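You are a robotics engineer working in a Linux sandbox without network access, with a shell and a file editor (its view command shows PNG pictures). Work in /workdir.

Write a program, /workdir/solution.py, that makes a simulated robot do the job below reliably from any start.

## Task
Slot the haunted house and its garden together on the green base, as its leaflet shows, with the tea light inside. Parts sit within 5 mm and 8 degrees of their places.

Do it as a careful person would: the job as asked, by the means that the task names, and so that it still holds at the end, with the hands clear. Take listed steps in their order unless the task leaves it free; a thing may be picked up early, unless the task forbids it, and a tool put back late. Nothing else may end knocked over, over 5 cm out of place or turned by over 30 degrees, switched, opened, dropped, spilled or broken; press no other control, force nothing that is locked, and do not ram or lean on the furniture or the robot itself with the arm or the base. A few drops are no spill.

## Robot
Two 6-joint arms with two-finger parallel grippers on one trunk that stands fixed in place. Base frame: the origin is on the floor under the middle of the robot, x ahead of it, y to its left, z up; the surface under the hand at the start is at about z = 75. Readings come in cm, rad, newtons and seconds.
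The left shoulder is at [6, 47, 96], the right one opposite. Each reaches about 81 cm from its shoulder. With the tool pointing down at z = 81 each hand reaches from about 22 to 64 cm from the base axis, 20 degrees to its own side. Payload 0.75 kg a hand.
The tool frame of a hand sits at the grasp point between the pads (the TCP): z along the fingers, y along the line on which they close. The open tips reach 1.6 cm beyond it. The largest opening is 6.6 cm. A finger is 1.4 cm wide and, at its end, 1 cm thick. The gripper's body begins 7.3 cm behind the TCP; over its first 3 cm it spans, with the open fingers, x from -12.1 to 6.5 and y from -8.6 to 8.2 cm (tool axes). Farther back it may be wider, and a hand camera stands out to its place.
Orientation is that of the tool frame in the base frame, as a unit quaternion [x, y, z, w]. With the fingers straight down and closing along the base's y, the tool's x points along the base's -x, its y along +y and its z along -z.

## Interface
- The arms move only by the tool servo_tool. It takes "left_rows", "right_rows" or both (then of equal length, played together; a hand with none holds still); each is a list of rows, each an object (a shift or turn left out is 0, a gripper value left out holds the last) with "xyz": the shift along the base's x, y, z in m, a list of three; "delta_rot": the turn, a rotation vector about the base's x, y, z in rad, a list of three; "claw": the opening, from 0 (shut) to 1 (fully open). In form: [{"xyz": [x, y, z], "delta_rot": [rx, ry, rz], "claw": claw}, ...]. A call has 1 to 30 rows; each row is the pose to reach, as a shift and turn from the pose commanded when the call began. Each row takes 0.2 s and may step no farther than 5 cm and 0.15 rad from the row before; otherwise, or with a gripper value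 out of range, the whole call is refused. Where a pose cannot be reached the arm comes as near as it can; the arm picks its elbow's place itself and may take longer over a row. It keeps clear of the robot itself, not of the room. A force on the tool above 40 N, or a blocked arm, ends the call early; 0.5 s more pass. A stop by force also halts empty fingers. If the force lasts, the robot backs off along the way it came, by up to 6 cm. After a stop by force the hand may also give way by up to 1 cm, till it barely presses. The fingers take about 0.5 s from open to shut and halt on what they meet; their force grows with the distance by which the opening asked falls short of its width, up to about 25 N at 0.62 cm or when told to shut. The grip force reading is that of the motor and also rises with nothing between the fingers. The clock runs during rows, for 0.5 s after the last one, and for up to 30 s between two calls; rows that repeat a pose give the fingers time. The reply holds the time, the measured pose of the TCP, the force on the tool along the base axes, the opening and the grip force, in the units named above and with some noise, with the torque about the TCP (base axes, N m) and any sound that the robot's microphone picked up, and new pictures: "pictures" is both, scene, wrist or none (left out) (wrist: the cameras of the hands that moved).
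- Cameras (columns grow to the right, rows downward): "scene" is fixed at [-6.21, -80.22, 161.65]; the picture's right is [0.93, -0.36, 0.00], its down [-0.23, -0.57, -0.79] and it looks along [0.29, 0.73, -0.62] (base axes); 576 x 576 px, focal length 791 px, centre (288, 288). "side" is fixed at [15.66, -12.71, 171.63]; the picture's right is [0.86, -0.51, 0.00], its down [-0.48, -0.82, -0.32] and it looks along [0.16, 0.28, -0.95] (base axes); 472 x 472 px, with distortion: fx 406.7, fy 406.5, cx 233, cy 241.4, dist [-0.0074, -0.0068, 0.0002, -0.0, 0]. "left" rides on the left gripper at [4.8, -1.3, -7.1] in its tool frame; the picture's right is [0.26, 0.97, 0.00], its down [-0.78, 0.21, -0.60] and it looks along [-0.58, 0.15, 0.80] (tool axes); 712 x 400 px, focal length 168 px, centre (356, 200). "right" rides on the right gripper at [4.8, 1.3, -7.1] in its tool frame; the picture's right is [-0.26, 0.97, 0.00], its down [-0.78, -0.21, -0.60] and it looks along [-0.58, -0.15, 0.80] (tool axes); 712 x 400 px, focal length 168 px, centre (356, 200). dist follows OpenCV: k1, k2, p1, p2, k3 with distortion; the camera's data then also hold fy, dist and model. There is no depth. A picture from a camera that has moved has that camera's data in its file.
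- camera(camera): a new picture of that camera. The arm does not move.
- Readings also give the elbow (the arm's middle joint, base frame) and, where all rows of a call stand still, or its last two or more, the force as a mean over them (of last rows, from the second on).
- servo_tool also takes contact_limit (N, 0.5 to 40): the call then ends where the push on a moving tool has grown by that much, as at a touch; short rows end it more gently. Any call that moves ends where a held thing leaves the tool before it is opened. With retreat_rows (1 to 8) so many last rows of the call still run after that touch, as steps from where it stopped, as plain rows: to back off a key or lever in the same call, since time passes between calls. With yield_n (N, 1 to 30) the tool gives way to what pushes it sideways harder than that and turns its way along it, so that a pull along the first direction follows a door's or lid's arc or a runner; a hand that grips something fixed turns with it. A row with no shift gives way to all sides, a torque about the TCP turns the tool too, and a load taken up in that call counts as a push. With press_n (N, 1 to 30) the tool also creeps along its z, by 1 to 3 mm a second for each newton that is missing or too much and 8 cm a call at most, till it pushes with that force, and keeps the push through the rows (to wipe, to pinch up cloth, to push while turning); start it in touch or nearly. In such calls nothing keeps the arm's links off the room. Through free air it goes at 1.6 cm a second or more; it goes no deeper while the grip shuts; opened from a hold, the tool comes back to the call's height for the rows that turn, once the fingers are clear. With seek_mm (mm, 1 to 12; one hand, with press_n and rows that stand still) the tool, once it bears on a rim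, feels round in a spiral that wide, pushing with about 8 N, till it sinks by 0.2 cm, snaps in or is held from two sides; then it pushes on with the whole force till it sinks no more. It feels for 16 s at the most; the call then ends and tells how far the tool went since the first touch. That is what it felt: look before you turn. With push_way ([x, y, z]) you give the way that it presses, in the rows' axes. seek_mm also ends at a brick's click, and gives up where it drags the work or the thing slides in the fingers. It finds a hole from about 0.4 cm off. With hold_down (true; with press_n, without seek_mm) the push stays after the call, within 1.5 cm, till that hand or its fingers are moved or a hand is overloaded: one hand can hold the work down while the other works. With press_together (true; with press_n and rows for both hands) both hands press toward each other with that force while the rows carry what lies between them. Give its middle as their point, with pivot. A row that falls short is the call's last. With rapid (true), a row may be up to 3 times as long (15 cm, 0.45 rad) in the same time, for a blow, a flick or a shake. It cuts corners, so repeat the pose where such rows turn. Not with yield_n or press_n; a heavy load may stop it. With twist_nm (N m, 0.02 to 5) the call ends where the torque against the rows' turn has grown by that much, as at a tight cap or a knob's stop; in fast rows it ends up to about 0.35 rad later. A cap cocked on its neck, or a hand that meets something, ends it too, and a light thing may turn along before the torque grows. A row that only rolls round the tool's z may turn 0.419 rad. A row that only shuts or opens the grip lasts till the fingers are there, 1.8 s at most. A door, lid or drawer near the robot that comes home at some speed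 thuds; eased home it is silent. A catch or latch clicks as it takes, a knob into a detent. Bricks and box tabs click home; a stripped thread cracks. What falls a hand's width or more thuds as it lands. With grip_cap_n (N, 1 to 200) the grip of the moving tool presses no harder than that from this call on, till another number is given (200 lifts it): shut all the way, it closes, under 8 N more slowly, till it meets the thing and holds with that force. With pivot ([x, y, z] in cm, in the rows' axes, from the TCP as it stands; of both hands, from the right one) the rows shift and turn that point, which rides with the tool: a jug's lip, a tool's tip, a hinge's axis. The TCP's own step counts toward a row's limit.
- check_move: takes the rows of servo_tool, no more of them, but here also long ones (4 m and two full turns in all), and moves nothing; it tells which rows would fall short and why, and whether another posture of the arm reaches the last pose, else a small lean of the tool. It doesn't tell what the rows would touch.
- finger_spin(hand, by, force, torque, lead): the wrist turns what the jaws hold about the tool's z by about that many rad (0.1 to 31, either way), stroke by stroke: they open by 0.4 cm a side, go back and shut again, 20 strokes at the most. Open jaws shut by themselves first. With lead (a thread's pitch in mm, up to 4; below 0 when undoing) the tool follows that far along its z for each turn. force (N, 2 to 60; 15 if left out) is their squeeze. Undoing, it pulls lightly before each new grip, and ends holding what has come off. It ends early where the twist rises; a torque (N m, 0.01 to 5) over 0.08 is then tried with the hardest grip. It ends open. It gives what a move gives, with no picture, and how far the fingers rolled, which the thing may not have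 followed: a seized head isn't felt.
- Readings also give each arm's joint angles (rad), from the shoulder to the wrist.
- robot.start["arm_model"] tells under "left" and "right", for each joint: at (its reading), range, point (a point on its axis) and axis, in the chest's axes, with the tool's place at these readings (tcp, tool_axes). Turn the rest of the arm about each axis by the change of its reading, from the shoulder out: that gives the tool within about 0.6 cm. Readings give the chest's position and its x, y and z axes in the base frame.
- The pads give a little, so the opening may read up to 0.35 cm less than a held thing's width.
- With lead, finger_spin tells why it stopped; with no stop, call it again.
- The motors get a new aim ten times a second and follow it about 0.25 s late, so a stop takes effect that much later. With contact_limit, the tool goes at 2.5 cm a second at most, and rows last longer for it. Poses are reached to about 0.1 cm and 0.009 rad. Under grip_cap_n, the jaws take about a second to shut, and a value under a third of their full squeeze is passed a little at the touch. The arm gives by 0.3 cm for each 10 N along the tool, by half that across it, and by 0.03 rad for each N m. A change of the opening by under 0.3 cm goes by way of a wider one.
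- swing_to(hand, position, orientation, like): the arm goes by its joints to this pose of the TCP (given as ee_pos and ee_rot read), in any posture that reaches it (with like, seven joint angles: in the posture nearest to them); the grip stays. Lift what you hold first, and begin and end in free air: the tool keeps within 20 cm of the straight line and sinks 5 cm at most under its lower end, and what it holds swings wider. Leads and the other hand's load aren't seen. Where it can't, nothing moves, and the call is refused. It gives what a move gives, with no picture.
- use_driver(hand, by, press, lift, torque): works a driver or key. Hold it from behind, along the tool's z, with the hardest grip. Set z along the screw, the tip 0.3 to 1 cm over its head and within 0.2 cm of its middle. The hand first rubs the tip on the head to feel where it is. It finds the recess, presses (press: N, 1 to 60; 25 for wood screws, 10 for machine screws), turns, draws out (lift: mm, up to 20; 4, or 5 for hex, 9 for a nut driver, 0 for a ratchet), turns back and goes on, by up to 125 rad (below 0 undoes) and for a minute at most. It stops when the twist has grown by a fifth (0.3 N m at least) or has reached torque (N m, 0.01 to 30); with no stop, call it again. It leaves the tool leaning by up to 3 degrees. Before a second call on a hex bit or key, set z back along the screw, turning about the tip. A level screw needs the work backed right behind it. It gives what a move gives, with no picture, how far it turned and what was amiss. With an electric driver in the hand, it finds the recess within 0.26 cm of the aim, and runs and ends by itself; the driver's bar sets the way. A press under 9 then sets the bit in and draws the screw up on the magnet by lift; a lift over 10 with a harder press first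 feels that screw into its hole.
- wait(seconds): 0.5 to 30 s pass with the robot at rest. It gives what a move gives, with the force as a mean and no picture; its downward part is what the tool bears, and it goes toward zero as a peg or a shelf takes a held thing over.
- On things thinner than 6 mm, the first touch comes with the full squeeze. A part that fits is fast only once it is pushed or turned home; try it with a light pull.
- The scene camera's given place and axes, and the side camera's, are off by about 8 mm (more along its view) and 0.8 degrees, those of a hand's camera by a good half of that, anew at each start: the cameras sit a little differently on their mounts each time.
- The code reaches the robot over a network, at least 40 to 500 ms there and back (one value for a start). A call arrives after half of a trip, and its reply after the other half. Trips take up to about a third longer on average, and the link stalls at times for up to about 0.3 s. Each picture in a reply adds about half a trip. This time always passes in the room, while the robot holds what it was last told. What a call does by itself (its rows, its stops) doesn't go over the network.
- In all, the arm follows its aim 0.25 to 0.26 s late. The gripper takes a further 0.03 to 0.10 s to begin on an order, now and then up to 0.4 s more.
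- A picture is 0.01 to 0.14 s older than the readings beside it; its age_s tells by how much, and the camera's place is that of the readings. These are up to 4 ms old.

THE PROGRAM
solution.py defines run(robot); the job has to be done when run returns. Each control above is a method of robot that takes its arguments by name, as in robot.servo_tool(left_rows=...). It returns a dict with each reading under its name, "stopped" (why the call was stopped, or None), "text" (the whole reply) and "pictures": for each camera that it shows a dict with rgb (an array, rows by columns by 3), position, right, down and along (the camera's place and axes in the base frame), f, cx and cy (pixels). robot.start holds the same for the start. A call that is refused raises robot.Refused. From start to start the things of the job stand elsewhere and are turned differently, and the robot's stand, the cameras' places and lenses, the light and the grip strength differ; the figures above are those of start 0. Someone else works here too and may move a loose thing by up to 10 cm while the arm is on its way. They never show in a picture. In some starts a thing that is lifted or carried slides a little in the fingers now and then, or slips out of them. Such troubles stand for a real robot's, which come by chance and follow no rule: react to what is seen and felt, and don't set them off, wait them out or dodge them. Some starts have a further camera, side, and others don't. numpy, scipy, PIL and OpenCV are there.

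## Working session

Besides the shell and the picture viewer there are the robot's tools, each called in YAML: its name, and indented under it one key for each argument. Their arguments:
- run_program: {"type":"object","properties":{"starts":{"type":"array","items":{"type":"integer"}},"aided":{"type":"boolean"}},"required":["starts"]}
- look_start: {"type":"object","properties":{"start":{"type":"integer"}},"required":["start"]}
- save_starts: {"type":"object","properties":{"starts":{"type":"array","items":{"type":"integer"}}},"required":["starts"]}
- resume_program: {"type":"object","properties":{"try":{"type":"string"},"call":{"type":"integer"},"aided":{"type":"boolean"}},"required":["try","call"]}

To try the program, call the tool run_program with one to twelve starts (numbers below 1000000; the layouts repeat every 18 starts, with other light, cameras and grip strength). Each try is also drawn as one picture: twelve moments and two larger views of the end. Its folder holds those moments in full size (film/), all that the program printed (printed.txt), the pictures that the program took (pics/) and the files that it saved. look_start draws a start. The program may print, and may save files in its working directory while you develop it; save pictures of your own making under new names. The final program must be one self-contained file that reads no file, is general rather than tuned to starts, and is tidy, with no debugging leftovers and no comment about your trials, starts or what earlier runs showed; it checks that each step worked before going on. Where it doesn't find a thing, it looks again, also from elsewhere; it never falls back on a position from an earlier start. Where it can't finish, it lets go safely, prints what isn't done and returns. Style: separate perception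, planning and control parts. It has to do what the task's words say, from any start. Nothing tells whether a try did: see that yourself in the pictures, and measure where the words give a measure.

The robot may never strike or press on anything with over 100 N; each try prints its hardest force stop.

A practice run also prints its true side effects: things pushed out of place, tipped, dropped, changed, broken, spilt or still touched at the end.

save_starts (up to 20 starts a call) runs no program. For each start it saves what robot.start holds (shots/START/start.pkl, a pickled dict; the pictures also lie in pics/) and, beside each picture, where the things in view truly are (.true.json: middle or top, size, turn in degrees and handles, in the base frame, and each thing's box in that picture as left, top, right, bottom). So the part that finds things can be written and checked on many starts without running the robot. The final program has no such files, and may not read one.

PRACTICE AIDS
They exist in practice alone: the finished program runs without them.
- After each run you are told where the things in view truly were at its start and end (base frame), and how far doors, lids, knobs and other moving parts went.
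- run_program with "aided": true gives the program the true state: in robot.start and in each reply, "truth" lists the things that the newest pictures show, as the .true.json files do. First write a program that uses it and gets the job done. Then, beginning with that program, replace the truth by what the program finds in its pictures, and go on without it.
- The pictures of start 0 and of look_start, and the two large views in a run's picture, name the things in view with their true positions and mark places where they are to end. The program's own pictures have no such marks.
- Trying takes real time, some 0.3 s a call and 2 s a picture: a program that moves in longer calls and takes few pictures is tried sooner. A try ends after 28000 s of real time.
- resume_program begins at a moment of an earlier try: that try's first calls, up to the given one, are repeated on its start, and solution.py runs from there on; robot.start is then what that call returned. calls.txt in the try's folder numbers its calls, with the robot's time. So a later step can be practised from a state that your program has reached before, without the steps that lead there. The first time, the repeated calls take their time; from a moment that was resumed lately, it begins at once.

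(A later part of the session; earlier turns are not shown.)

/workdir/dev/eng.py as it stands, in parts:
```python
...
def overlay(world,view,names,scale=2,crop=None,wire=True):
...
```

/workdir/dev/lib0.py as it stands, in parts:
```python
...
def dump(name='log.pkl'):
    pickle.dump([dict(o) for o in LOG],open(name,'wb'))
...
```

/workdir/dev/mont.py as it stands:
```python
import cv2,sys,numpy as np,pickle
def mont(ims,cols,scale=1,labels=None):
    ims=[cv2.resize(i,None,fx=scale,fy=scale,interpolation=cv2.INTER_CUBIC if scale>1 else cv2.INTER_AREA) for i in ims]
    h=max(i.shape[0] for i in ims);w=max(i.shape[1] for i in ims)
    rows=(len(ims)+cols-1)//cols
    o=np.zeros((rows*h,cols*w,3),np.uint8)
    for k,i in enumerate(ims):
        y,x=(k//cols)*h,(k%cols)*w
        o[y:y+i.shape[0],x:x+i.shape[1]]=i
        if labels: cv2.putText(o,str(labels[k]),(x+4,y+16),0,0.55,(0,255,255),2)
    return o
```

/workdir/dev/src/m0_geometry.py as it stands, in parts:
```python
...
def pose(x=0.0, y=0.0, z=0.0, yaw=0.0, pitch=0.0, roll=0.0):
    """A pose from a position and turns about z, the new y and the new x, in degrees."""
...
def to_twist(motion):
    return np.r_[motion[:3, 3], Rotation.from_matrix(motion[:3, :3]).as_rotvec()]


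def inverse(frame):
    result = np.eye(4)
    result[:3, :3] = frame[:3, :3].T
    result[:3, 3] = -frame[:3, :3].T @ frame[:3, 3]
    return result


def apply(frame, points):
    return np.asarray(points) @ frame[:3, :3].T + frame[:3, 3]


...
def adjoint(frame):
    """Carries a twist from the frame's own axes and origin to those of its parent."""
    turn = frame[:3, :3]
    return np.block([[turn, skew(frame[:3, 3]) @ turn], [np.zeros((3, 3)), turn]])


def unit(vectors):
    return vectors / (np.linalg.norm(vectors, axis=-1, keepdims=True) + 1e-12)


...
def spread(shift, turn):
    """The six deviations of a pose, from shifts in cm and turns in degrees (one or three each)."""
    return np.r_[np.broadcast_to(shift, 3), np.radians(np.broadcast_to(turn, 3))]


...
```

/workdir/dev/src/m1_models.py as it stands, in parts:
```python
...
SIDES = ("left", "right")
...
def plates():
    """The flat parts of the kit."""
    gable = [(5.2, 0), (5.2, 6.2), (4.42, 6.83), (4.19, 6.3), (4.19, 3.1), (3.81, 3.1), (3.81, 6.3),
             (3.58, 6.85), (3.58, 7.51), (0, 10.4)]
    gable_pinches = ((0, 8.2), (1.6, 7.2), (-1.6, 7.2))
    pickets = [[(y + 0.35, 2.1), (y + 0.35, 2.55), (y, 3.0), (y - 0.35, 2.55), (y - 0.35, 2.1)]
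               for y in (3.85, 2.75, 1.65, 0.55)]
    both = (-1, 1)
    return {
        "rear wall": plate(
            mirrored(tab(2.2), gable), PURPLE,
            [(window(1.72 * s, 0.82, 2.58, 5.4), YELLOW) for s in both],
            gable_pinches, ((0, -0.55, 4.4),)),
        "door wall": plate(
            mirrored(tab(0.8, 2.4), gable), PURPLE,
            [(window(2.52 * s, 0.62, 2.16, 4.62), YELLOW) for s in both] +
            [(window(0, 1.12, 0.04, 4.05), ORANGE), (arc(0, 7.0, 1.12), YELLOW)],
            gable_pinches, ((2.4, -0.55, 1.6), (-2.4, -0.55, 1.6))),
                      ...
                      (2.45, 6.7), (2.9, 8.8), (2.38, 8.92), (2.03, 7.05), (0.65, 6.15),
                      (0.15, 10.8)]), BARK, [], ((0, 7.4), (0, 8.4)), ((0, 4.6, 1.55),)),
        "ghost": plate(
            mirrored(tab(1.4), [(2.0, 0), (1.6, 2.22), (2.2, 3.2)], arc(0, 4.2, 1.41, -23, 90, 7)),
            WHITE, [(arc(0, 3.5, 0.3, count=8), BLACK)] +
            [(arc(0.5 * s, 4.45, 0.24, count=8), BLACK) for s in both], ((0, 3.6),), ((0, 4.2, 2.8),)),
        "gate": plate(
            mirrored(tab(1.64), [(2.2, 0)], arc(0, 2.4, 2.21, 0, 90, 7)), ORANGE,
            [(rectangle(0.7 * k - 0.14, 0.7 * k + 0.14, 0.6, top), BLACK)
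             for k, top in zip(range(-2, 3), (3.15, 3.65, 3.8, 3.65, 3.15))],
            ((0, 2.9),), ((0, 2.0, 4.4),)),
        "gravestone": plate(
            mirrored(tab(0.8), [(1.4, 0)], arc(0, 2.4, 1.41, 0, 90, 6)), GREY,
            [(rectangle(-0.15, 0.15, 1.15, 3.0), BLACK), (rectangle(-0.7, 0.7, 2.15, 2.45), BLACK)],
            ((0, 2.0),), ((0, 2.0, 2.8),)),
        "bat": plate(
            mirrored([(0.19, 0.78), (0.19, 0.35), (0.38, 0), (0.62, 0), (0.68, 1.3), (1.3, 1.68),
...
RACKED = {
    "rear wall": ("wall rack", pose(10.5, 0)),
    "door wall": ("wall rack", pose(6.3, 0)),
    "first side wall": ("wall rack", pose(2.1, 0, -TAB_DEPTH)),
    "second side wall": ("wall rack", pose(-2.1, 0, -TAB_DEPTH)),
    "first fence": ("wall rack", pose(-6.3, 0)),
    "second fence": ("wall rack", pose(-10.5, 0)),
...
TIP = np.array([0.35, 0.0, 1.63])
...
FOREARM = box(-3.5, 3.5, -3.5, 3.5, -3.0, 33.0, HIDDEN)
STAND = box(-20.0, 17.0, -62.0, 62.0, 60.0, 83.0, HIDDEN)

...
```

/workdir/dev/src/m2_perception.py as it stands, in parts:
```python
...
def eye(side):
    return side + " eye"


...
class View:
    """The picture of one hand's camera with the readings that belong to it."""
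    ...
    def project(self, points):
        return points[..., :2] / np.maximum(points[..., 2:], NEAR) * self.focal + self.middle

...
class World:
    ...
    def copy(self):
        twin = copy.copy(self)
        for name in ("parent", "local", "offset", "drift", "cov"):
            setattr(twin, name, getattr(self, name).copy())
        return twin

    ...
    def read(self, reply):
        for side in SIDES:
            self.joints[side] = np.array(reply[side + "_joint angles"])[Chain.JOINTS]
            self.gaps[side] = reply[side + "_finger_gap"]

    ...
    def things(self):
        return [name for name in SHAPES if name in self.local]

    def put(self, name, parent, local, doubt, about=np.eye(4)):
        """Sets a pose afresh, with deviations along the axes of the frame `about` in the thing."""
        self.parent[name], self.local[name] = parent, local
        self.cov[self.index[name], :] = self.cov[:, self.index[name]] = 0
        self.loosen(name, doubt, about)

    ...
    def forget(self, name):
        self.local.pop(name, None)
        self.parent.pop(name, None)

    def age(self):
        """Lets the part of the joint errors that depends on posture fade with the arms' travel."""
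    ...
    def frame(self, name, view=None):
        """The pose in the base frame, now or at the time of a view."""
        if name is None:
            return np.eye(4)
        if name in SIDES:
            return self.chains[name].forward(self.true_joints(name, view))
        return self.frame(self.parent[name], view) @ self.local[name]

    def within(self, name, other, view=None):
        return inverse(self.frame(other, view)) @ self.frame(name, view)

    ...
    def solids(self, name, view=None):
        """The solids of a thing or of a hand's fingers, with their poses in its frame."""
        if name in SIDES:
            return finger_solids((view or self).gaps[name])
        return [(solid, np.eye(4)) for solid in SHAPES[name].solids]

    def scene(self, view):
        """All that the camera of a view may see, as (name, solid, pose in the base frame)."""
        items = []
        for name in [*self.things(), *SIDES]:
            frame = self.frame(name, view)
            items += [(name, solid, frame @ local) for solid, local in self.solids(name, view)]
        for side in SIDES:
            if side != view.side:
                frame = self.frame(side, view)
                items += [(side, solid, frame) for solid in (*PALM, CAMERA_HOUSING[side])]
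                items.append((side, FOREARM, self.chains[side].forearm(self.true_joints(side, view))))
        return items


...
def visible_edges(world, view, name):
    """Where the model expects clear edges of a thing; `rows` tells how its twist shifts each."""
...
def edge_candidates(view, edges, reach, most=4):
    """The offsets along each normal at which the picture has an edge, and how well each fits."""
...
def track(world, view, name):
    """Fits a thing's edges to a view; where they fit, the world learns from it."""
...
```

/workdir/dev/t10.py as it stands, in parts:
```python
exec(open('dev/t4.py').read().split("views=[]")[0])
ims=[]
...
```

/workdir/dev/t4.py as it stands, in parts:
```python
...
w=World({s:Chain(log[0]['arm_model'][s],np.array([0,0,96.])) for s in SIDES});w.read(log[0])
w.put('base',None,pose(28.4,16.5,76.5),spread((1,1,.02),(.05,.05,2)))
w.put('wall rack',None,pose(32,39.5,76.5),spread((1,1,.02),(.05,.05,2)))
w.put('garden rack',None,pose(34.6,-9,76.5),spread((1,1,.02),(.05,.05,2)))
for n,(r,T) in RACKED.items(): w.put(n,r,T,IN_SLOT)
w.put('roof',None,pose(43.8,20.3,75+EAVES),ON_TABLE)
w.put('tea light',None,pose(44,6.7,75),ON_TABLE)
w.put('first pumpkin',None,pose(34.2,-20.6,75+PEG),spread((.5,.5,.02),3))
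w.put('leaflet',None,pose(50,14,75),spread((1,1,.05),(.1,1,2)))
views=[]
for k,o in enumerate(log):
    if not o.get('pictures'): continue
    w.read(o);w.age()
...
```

View /workdir/dev/a.png

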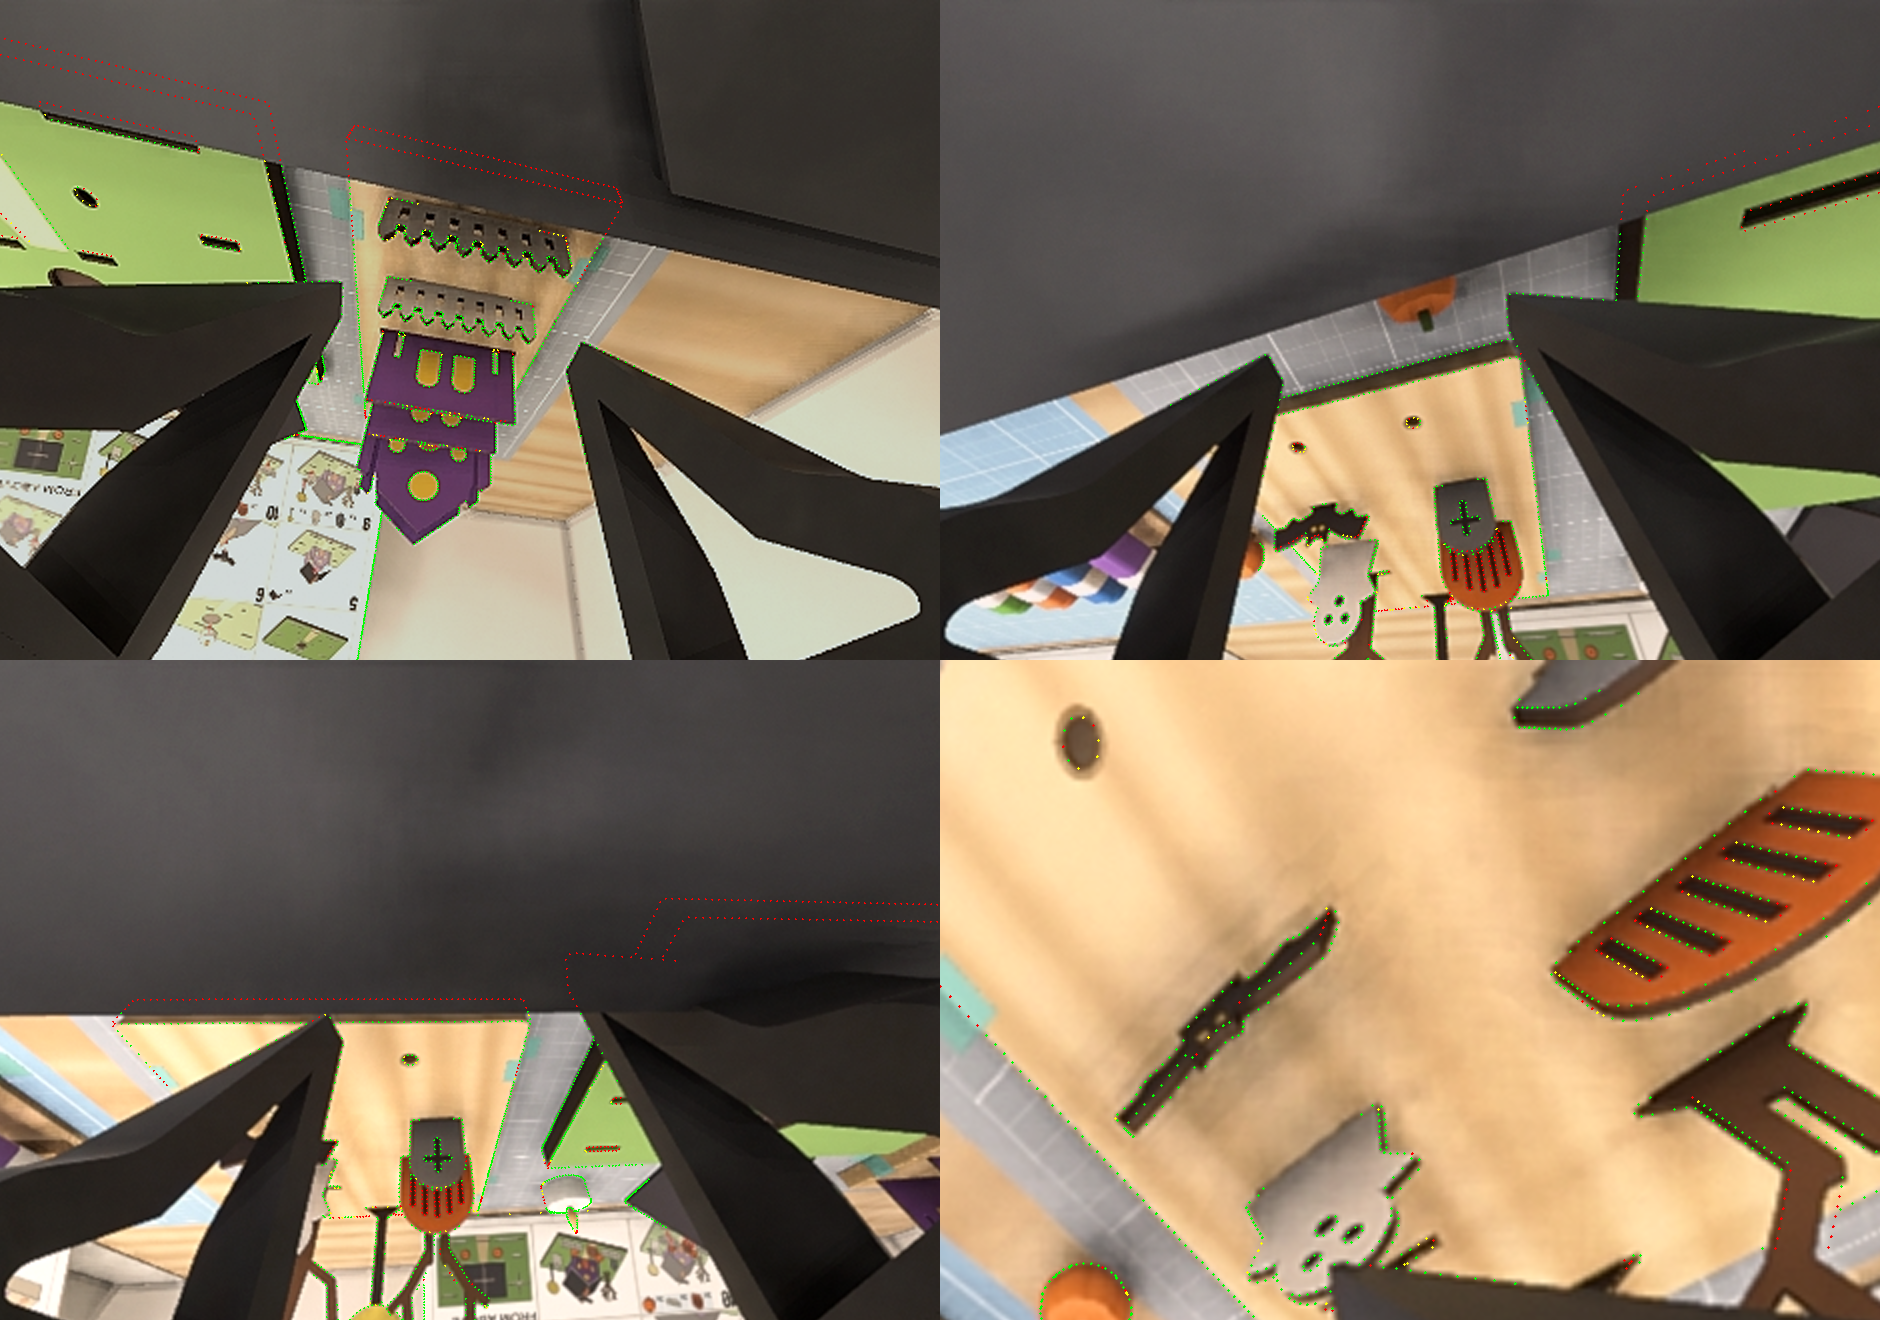

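```bash
cd /workdir && cat > dev/t11.py <<'EOF'
exec(open('dev/t4.py').read().split("views=[]")[0])
planes=[];acc={}
def resid(w,v,n):
    e=visible_edges(w,v,n)
    if len(e.pixel)<5: return
    pl,ft=edge_candidates(v,e,3);p=ft*np.exp(-.5*(pl/1.2)**2);b=p.argmax(1);ok=p.max(1)>.2;off=pl[np.arange(len(b)),b]
    # recover the model point: nearest edge sample by pixel
    T=inverse(w.frame(eye(v.side),v))@w.frame(n,v)
    for si,so in enumerate(SHAPES[n].solids):
        facing=(so.normal@inverse(T)[:3,3]>so.offset)[so.edge_face];idx=np.flatnonzero(facing)
        P=v.project(apply(T,so.edge_point[idx]));tree=cKDTree(P)
        for k in np.flatnonzero(ok):
            for j in idx[tree.query_ball_point(e.pixel[k],1e-4)]:
                f=so.edge_face[j]
                if so.layer[f]==SIDE_LAYER and SHAPES[n].kind=='plate' : continue
                out=unit(np.cross(so.edge_step[j],so.normal[f]));g=e.rows[k,:3]@out
                if abs(g)>5 : acc.setdefault((n.replace('first ','').replace('second ',''),si,int(f),tuple(out.round(1)+0)),[]).append((off[k]/g,abs(g),*so.edge_point[j]))
for rep in range(2):
  for k,o in enumerate(log):
    if not o.get('pictures'): continue
    w.read(o);w.age()
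    for s in SIDES:
        if s not in o['pictures']: continue
        v=View(w,s,o['pictures'][s])
        for n in [s,'base','wall rack','garden rack','roof','tea light','first pumpkin','leaflet',*RACKED]:
            g=track(w,v,n)
            if rep and g and n!=s: resid(w,v,n)
        pts={4:((0,102),(940,294)),32:((0,428),(940,140)),33:((0,356),(600,352))}
        if rep and k in pts:
            C=w.frame(eye(s),v);r=[C[:3,:3]@np.r_[((np.array(p)+.5)/2-.5+[130,0]-v.middle)/v.focal,1] for p in pts[k]]
            for d in r: planes.append((d[2],-d[0],d[2]*C[0,3]-d[0]*C[2,3]))
A=np.array(planes);x=np.linalg.lstsq(A[:,:2],A[:,2],rcond=None)[0];print('stand edge x,z',x,A[:,:2]@x-A[:,2])
for key in sorted(acc):
    a=np.array(acc[key])
    if len(a)>=14 and (key[0] in('base',) and key[2]>4 and len(a)>40 or abs(np.median(a[:,0]))>.035): print(key[0],key[1],key[2],np.array(key[3]),'at',a[:,2:].mean(0),'n',len(a),'out %.3f'%np.median(a[:,0]),'sd %.3f'%a[:,0].std())
EOF
python3 dev/t11.py
```

```text
stand edge x,z [17.52 83.67] [ 0.2  -0.17 -0.09  0.02 -0.03 -0.02]
base 0 2 [ 0.  0. -1.] at [ 8.97 -8.86 -1.5 ] n 29 out 0.064 sd 0.019
base 0 5 [-1.  0.  0.] at [-8.97  0.64  0.  ] n 892 out -0.019 sd 0.035
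base 0 5 [ 0. -1.  0.] at [  0.53 -13.47   0.  ] n 1511 out 0.003 sd 0.028
base 0 5 [0. 1. 0.] at [-0.18 13.47  0.  ] n 1069 out -0.003 sd 0.024
base 0 5 [1. 0. 0.] at [ 8.97 -0.78  0.  ] n 1907 out -0.014 sd 0.037
base 0 6 [-1.  0.  0.] at [-8.95  0.04  0.  ] n 166 out 0.009 sd 0.017
base 0 6 [ 0.1 -1.   0. ] at [-4.1  -1.38  0.  ] n 437 out 0.006 sd 0.020
base 0 6 [0.1 1.  0. ] at [-4.28  1.4   0.  ] n 445 out 0.004 sd 0.018
base 0 6 [1. 0. 0.] at [-0.33 -0.02  0.  ] n 130 out 0.008 sd 0.016
base 0 7 [-0.8 -0.6  0. ] at [ 1.4  -1.23  0.  ] n 14 out -0.040 sd 0.022
base 0 10 [1. 0. 0.] at [  6.69 -10.34   0.  ] n 47 out 0.009 sd 0.013
base 0 11 [-1.  0.  0.] at [5.92 0.18 0.  ] n 86 out -0.013 sd 0.019
base 0 11 [1. 0. 0.] at [ 6.49 -0.03  0.  ] n 136 out 0.008 sd 0.015
base 0 12 [1. 0. 0.] at [ 4.58 10.05  0.  ] n 75 out 0.006 sd 0.013
base 0 13 [-1.  0.  0.] at [  0.72 -10.27   0.  ] n 77 out -0.005 sd 0.019
base 0 13 [1. 0. 0.] at [  1.28 -10.21   0.  ] n 127 out -0.008 sd 0.014
base 0 17 [-1.  0.  0.] at [-7.68  7.87  0.  ] n 213 out 0.009 sd 0.015
base 0 17 [1. 0. 0.] at [-7.12  7.85  0.  ] n 147 out -0.013 sd 0.016
base 0 18 [-1.  0.  0.] at [-7.68 -7.56  0.  ] n 159 out 0.007 sd 0.012
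base 0 18 [1. 0. 0.] at [-7.12 -7.66  0.  ] n 136 out -0.012 sd 0.011
base 0 19 [-1.  0.  0.] at [-7.68  0.08  0.  ] n 139 out 0.003 sd 0.015
base 0 19 [1. 0. 0.] at [-7.12  0.11  0.  ] n 109 out -0.019 sd 0.021
bat 0 28 [ 0.  -0.9  0.3] at [-0.15 -2.63  2.78] n 29 out -0.035 sd 0.024
bat 0 28 [ 0.  0. -1.] at [-0.15  0.08  1.75] n 19 out -0.035 sd 0.016
bat 0 28 [ 0.   0.8 -0.5] at [-0.15  2.1   1.77] n 18 out -0.047 sd 0.032
door wall 0 31 [ 0.  0. -1.] at [-0.15 -2.19  0.  ] n 20 out 0.037 sd 0.022
fence 0 48 [ 0.  -0.8  0.6] at [-0.15  0.42  2.78] n 52 out 0.037 sd 0.024
fence 0 49 [0. 0. 1.] at [0.15 0.19 2.1 ] n 22 out -0.037 sd 0.020
forked tree 0 40 [ 0.  -0.8 -0.5] at [-0.15 -1.37  5.43] n 79 out 0.060 sd 0.017
forked tree 0 40 [ 0.  -0.8  0.6] at [-0.15  0.12  6.4 ] n 31 out -0.112 sd 0.074
forked tree 0 40 [ 0.   0.8 -0.5] at [-0.15  1.35  5.4 ] n 91 out 0.070 sd 0.033
forked tree 0 40 [0.  1.  0.1] at [-0.15  2.01  8.36] n 49 out 0.039 sd 0.048
garden rack 0 0 [ 0.  0. -1.] at [-10.8  -1.   -1.5] n 93 out -0.052 sd 0.025
garden rack 0 3 [1. 0. 0.] at [10.8   8.   -0.75] n 35 out -0.079 sd 0.055
garden rack 0 8 [-1.  0.  0.] at [8.62 0.06 0.  ] n 15 out 0.046 sd 0.034
ghost 0 25 [0.  0.4 0.9] at [-0.15  1.78  3.41] n 42 out 0.054 sd 0.050
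ghost 0 25 [0.  0.9 0.4] at [-0.15  1.27  4.76] n 26 out 0.035 sd 0.029
gravestone 0 20 [ 0. -1.  0.] at [ 0.15 -1.41  1.28] n 27 out -0.045 sd 0.029
roof 0 0 [0. 0. 1.] at [-3.89  0.    0.39] n 16 out -0.050 sd 0.065
roof 1 3 [0.  0.8 0.6] at [-2.68  0.    0.39] n 21 out -0.047 sd 0.039
roof 3 10 [ 0.  0. -1.] at [-1.09 -0.15  0.24] n 56 out -0.065 sd 0.022
tall tree 0 24 [ 0.  -1.   0.1] at [-0.15 -0.37  8.71] n 159 out -0.087 sd 0.032
tall tree 0 24 [ 0.   1.  -0.2] at [-0.15  2.65  7.65] n 40 out -0.051 sd 0.031
tall tree 0 24 [0. 1. 0.] at [-0.15  0.59  3.6 ] n 92 out -0.068 sd 0.081
tall tree 0 24 [0.  1.  0.1] at [-0.15  0.46  7.94] n 75 out -0.120 sd 0.060
wall rack 0 1 [-1.  0.  0.] at [-12.55  -6.    -0.77] n 40 out -0.052 sd 0.066
wall rack 0 1 [1. 0. 0.] at [12.55 -6.   -0.7 ] n 32 out -0.096 sd 0.059
wall rack 0 5 [1. 0. 0.] at [12.55 -2.24  0.  ] n 115 out -0.039 sd 0.054
wall rack 0 11 [1. 0. 0.] at [-6.12 -0.16  0.  ] n 54 out 0.048 sd 0.042
```

```bash
cd /workdir && python3 - <<'EOF'
p='dev/src/m1_models.py';s=open(p).read()
s=s.replace("STAND = box(-20.0, 17.0, -62.0, 62.0, 60.0, 83.0, HIDDEN)","STAND = box(-20.0, 17.7, -62.0, 62.0, 60.0, 83.7, HIDDEN)")
s=s.replace("0.7 * k - 0.14, 0.7 * k + 0.14","0.7 * k - 0.12, 0.7 * k + 0.12")
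open(p,'w').write(s)
p='dev/src/m2_perception.py';s=open(p).read()
s=s.replace('''        items = []
        for name in [*self.things(), *SIDES]:''','''        items = [(None, STAND, np.eye(4))]
        for name in [*self.things(), *SIDES]:''')
open(p,'w').write(s)
EOF
cat > dev/t12.py <<'EOF'
exec(open('dev/t4.py').read().split("views=[]")[0].replace('006','007'))
NM=dict(rear='rear wall',door='door wall',short='first side wall',fence='first fence',moon='moon',tall='tall tree',fork='forked tree',ghost='ghost',gate='gate',bat='bat',grave='gravestone')
ims=[];shown={}
for k,o in enumerate(log):
    if not o.get('pictures'): continue
    w.read(o);w.age();tag=o['tag'].split();n=NM.get(tag[-1])
    if tag[0]=='drop': w.forget(n);continue
    if tag[0]=='up':
        w.put(n,holder,grip,spread((.03,.25,.25),(3,1.5,1)),about=pose(*apply(inverse(grip),TIP)))
    for s in SIDES:
        if s not in o['pictures']: continue
        v=View(w,s,o['pictures'][s]);out=[]
        for m in [s,'base','wall rack','garden rack',*RACKED]:
            if m not in w.local and m!=s or tag[0]=='shut' and m==n: continue
            g=track(w,v,m)
            if m in(s,n) or not g and g.amount>20: out.append(f'{m[:9]}:{g.amount:.0f}/{g.share:.2f}'+('' if g else '!'))
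        if tag[0]=='show':
            g=track(w,v,holder);out.append(f'holder {g}')
            ims.append(overlay(w,v,[n,holder],2,(216,60,496,400)));shown.setdefault(n,[]).append((v,inverse(w.frame(eye(s),v))@w.frame(n,v)))
        if tag[0]=='shut':
            holder=s;grip=w.within(n,s);pinch=apply(inverse(grip),TIP);print('   pinch at',pinch);grip[1,3]-=apply(grip,[0,*pinch[1:]])[1]
        if tag[0] in('up','show'):
            A=adjoint(inverse(pose(*pinch)));d=to_twist(inverse(pose(*pinch))@inverse(grip)@w.local[n]@pose(*pinch))
            out+=[d*[1,1,1,57.3,57.3,57.3],np.sqrt(np.diag(A@w.cov[w.index[n],w.index[n]]@A.T))*[1,1,1,57.3,57.3,57.3]]
        print(k,o['tag'],s,*out)
pickle.dump({n:[(v.rgb,T) for v,T in l] for n,l in shown.items()},open('dev/shown.pkl','wb'))
cv2.imwrite('dev/a.png',mont(ims,6,.58))
EOF
python3 dev/t12.py
```

```text
0 start left left:75/0.85
0 start right right:76/0.70
8 pre rear left left:54/0.78 rear wall:184/0.72
   pinch at [-0.02  0.58  8.05]
9 shut rear left left:24/0.71
10 up rear left left:23/0.64 rear wall:138/0.73 [ 0.01  0.01  0.07 -0.03 -0.16  0.65] [0.02 0.03 0.13 0.61 0.18 0.26]
14 show rear right right:82/0.85 rear wall:213/0.86 holder Sighting(amount=np.float64(19.145283298393473), share=np.float64(0.7106151757528454)) [ 0.01  0.02 -0.04 -0.2  -0.1   0.56] [0.02 0.02 0.04 0.27 0.16 0.24]
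15 show rear right right:80/0.90 rear wall:279/0.84 door wall:74/0.41! holder Sighting(amount=np.float64(29.459664579836957), share=np.float64(0.8177968032821951)) [ 0.02  0.03 -0.   -0.36 -0.05  0.65] [0.02 0.02 0.02 0.22 0.15 0.23]
25 pre door left left:53/0.69 door wall:231/0.71 moon:66/0.27!
   pinch at [-0.08  0.54  8.  ]
26 shut door left left:23/0.62
27 up door left left:24/0.49 door wall:156/0.69 [0.01 0.06 0.14 0.16 0.22 0.14] [0.02 0.03 0.14 0.58 0.17 0.25]
31 show door right right:74/0.87 door wall:263/0.86 holder Sighting(amount=np.float64(17.743143976491172), share=np.float64(0.6700679607593355)) [ 0.03  0.06 -0.17  0.17  0.35  0.02] [0.02 0.02 0.04 0.25 0.15 0.24]
32 show door right right:74/0.89 door wall:365/0.84 holder Sighting(amount=np.float64(28.252670148681183), share=np.float64(0.7105342800673864)) [ 0.03  0.07 -0.18  0.04  0.37  0.08] [0.02 0.02 0.03 0.2  0.15 0.23]
42 pre short left left:54/0.69 first sid:153/0.71 moon:48/0.27! tall tree:39/0.41!
   pinch at [-0.03  0.55  4.74]
43 shut short left left:24/0.69
44 up short left left:22/0.69 first sid:103/0.72 [0.   0.01 0.01 0.15 0.26 0.36] [0.02 0.02 0.12 0.31 0.2  0.29]
48 show short right right:74/0.90 first sid:233/0.85 holder Sighting(amount=np.float64(29.958689681833146), share=np.float64(0.6743882760006619)) [ 0.01  0.01 -0.04  0.09  0.31  0.33] [0.02 0.01 0.03 0.21 0.16 0.26]
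58 pre fence left left:54/0.75 base:115/0.41! first fen:163/0.70
   pinch at [-0.09  0.44  1.38]
59 shut fence left left:24/0.64
60 up fence left left:22/0.76 first fen:94/0.81 [-0.    0.    0.02 -0.02  1.91  0.23] [0.02 0.02 0.11 0.9  0.27 0.3 ]
64 show fence right right:74/0.91 first fen:60/0.37! holder Sighting(amount=np.float64(34.29027979835336), share=np.float64(0.9153859348692502)) [-0.    0.    0.02 -0.02  1.9   0.23] [0.02 0.02 0.11 0.9  0.27 0.3 ]
77 pre moon right right:56/0.85 moon:130/0.78 gate:83/0.39!
   pinch at [-0.06 -0.06  8.87]
78 shut moon right right:28/0.73 gate:121/0.41!
79 up moon right right:28/0.77 moon:89/0.74 [ 0.03  0.03  0.03  1.1  -0.2   0.5 ] [0.02 0.04 0.14 0.37 0.15 0.48]
83 show moon left left:76/0.91 moon:102/0.84 holder Sighting(amount=np.float64(21.712711812829298), share=np.float64(0.5583603388522076)) [ 0.02  0.02  0.06  0.88 -0.21  0.5 ] [0.02 0.02 0.04 0.22 0.14 0.45]
84 show moon left left:75/0.91 moon:169/0.79 holder Sighting(amount=np.float64(34.545198136309985), share=np.float64(0.5950041306393133)) [ 0.02  0.01  0.08  0.91 -0.21  0.45] [0.02 0.02 0.03 0.18 0.14 0.44]
94 pre tall right right:58/0.82 tall tree:102/0.77
   pinch at [ 0.03 -0.38  7.44]
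95 shut tall right right:26/0.85
96 up tall right right:26/0.86 tall tree:46/0.85 [-0.01  0.06  0.03  1.53 -0.19  0.09] [0.02 0.03 0.12 0.22 0.18 0.49]
100 show tall left left:74/0.91 tall tree:105/0.86 holder Sighting(amount=np.float64(12.71734553929354), share=np.float64(0.8206565160604922)) [-0.    0.07  0.    1.55 -0.16  0.11] [0.02 0.02 0.04 0.17 0.17 0.44]
101 show tall left left:72/0.91 tall tree:152/0.84 holder Sighting(amount=np.float64(25.00143570093591), share=np.float64(0.8471966525930278)) [-0.    0.05  0.04  1.65 -0.16  0.02] [0.02 0.01 0.03 0.15 0.17 0.42]
111 pre fork right right:47/0.59 forked tr:188/0.74
   pinch at [-0.04 -0.21  3.17]
112 shut fork right right:21/0.69
113 up fork right right:23/0.41! forked tr:71/0.80 [ 0.03  0.16 -0.06  5.68 -0.17 -0.44] [0.02 0.02 0.04 0.2  0.17 0.46]
117 show fork left left:73/0.91 forked tr:86/0.75 holder Sighting(amount=np.float64(17.948248993069974), share=np.float64(0.6383354074819663)) [ 0.03  0.14 -0.03  5.69 -0.26 -0.33] [0.02 0.02 0.03 0.15 0.16 0.45]
118 show fork left left:63/0.90 forked tr:108/0.65 holder Sighting(amount=np.float64(23.321339442938292), share=np.float64(0.6103408564010879)) [ 0.02  0.15 -0.03  5.67 -0.27 -0.3 ] [0.02 0.01 0.02 0.13 0.15 0.44]
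128 pre ghost right right:56/0.79 ghost:116/0.88
   pinch at [-0.12 -0.46  4.08]
129 shut ghost right right:26/0.78
130 up ghost right right:28/0.82 ghost:58/0.86 [ 0.04 -0.    0.01  1.2  -0.81  1.29] [0.02 0.05 0.15 0.63 0.2  0.49]
134 show ghost left left:74/0.91 ghost:42/0.86 holder Sighting(amount=np.float64(29.348901496393218), share=np.float64(0.8058352073561511)) [ 0.04 -0.01  0.    1.08 -0.8   1.35] [0.01 0.02 0.03 0.3  0.19 0.47]
144 pre gate right right:55/0.71 gate:115/0.72
   pinch at [-0.05 -0.5   3.06]
145 shut gate right right:28/0.51
146 up gate right right:27/0.59 gate:61/0.68 [ 0.01  0.18 -0.22  1.01 -0.49  0.22] [0.02 0.07 0.16 1.49 0.24 0.58]
150 show gate left left:74/0.89 gate:190/0.60 holder Sighting(amount=np.float64(27.71577552314974), share=np.float64(0.6316962983577625)) [ 0.04  0.17 -0.59  1.41 -0.27 -0.09] [0.02 0.02 0.04 0.49 0.22 0.52]
160 pre bat right right:56/0.74 bat:97/0.70
   pinch at [-0.03 -0.78  1.63]
161 shut bat right right:23/0.78
162 up bat right right:21/0.80 bat:41/0.71 [ 0.02 -0.03  0.02  0.53 -0.32 -0.73] [0.02 0.05 0.13 0.81 0.56 0.5 ]
166 show bat left left:72/0.91 bat:58/0.84 holder Sighting(amount=np.float64(13.218082045266558), share=np.float64(0.9011474585074524)) [ 0.01 -0.05  0.07  0.68 -0.4  -0.86] [0.02 0.02 0.03 0.31 0.47 0.47]
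176 pre grave right right:55/0.77 graveston:79/0.84
   pinch at [-0.02 -0.27  2.5 ]
177 shut grave right right:27/0.66
178 up grave right right:26/0.67 garden ra:312/0.41! graveston:31/0.83 [ 0.02  0.15 -0.04  5.89 -1.62  0.99] [0.02 0.07 0.17 1.49 0.3  0.74]
182 show grave left left:72/0.92 graveston:66/0.90 holder Sighting(amount=np.float64(27.17177452719687), share=np.float64(0.8481506678529928)) [ 0.01  0.09 -0.01  7.53 -1.65  0.77] [0.02 0.02 0.04 0.46 0.28 0.68]
```

View /workdir/dev/a.png

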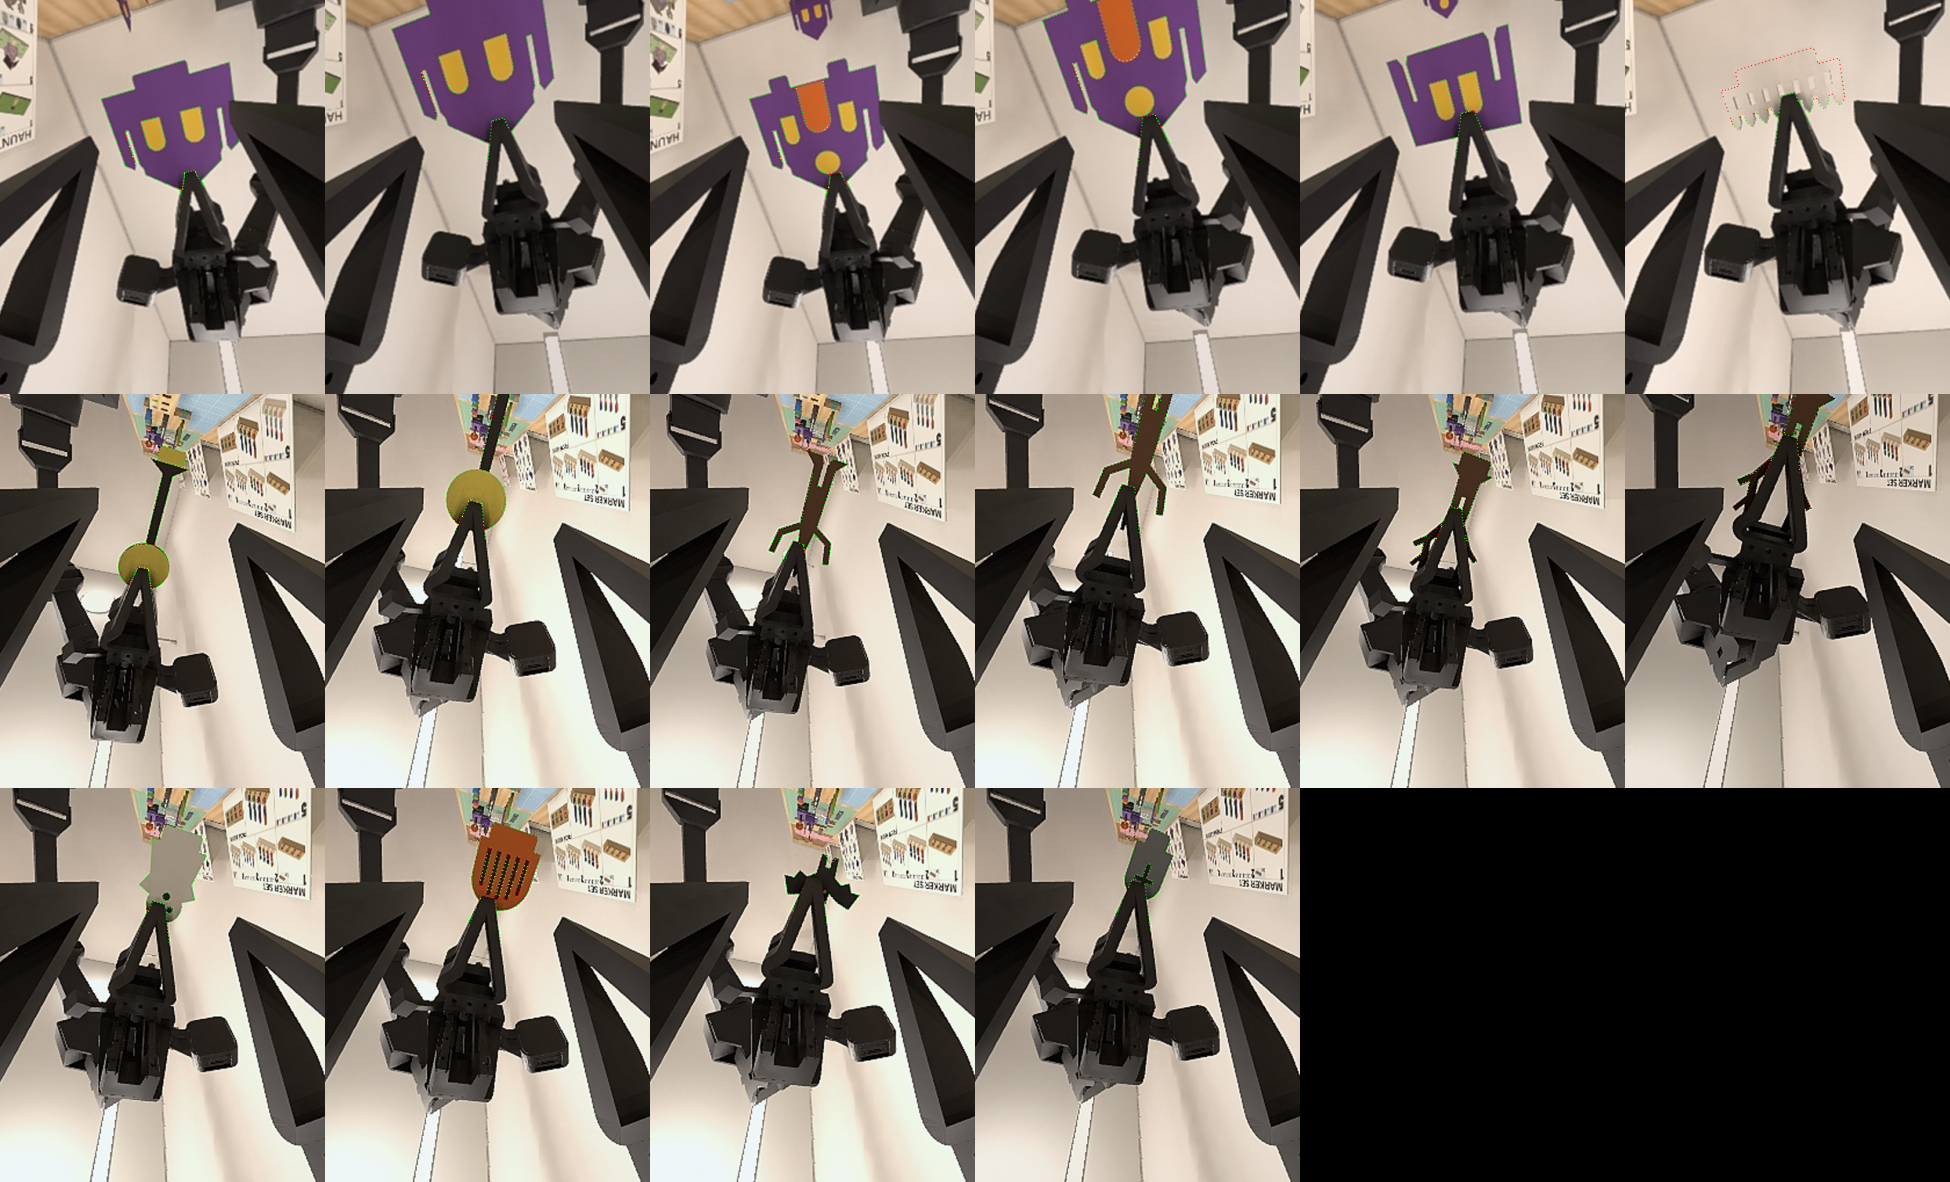

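```bash
cd /workdir && cat > dev/t13.py <<'EOF'
import sys;sys.path.insert(0,'dev')
from eng import *
S=pickle.load(open('dev/shown.pkl','rb'))
def rect(n,i,u,v0,v1,k=70):
    rgb,T=S[n][i];U,V=np.meshgrid(np.arange(-u*k,u*k)/k,np.arange(v1*k,v0*k,-1)/k)
    x=.15*np.sign(inverse(T)[0,3]);P=apply(T,np.stack([U*0+x,U,V],-1));p=(P[...,:2]/P[...,2:]*168.5+[355.5,199.5]).astype(np.float32)
    im=cv2.remap(np.clip(255*(np.maximum(rgb,0)/255)**.7,0,255).astype(np.uint8)[...,::-1].copy(),p[...,0],p[...,1],cv2.INTER_CUBIC)
    so=SHAPES[n].solids[0]
    for f in np.flatnonzero((so.layer>0)&(so.normal[:,0]*x>0)):
        L=so.corners[so.first[f]:so.first[f+1]];cv2.polylines(im,[np.round(np.c_[(L[:,1]+u)*k,(v1-L[:,2])*k]).astype(np.int32)],True,(0,255,0),1)
    for z in range(int(v0),int(v1)+1): cv2.putText(im,str(z),(0,int((v1-z)*k)),0,.5,(255,0,0));cv2.line(im,(0,int((v1-z)*k)),(15,int((v1-z)*k)),(255,0,0))
    return im
ims=[rect('tall tree',0,3.3,-1.3,11.3),rect('tall tree',1,3.3,-1.3,11.3),rect('forked tree',0,3.3,-1.3,11.3),np.vstack([rect('gate',0,3.3,-1.3,5),rect('bat',0,3.3,-1.3,5)])]
h=min(i.shape[0] for i in ims);cv2.imwrite('dev/a.png',np.hstack([i[:h] for i in ims]))
EOF
python3 dev/t13.py
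```

```text
(no output)
```

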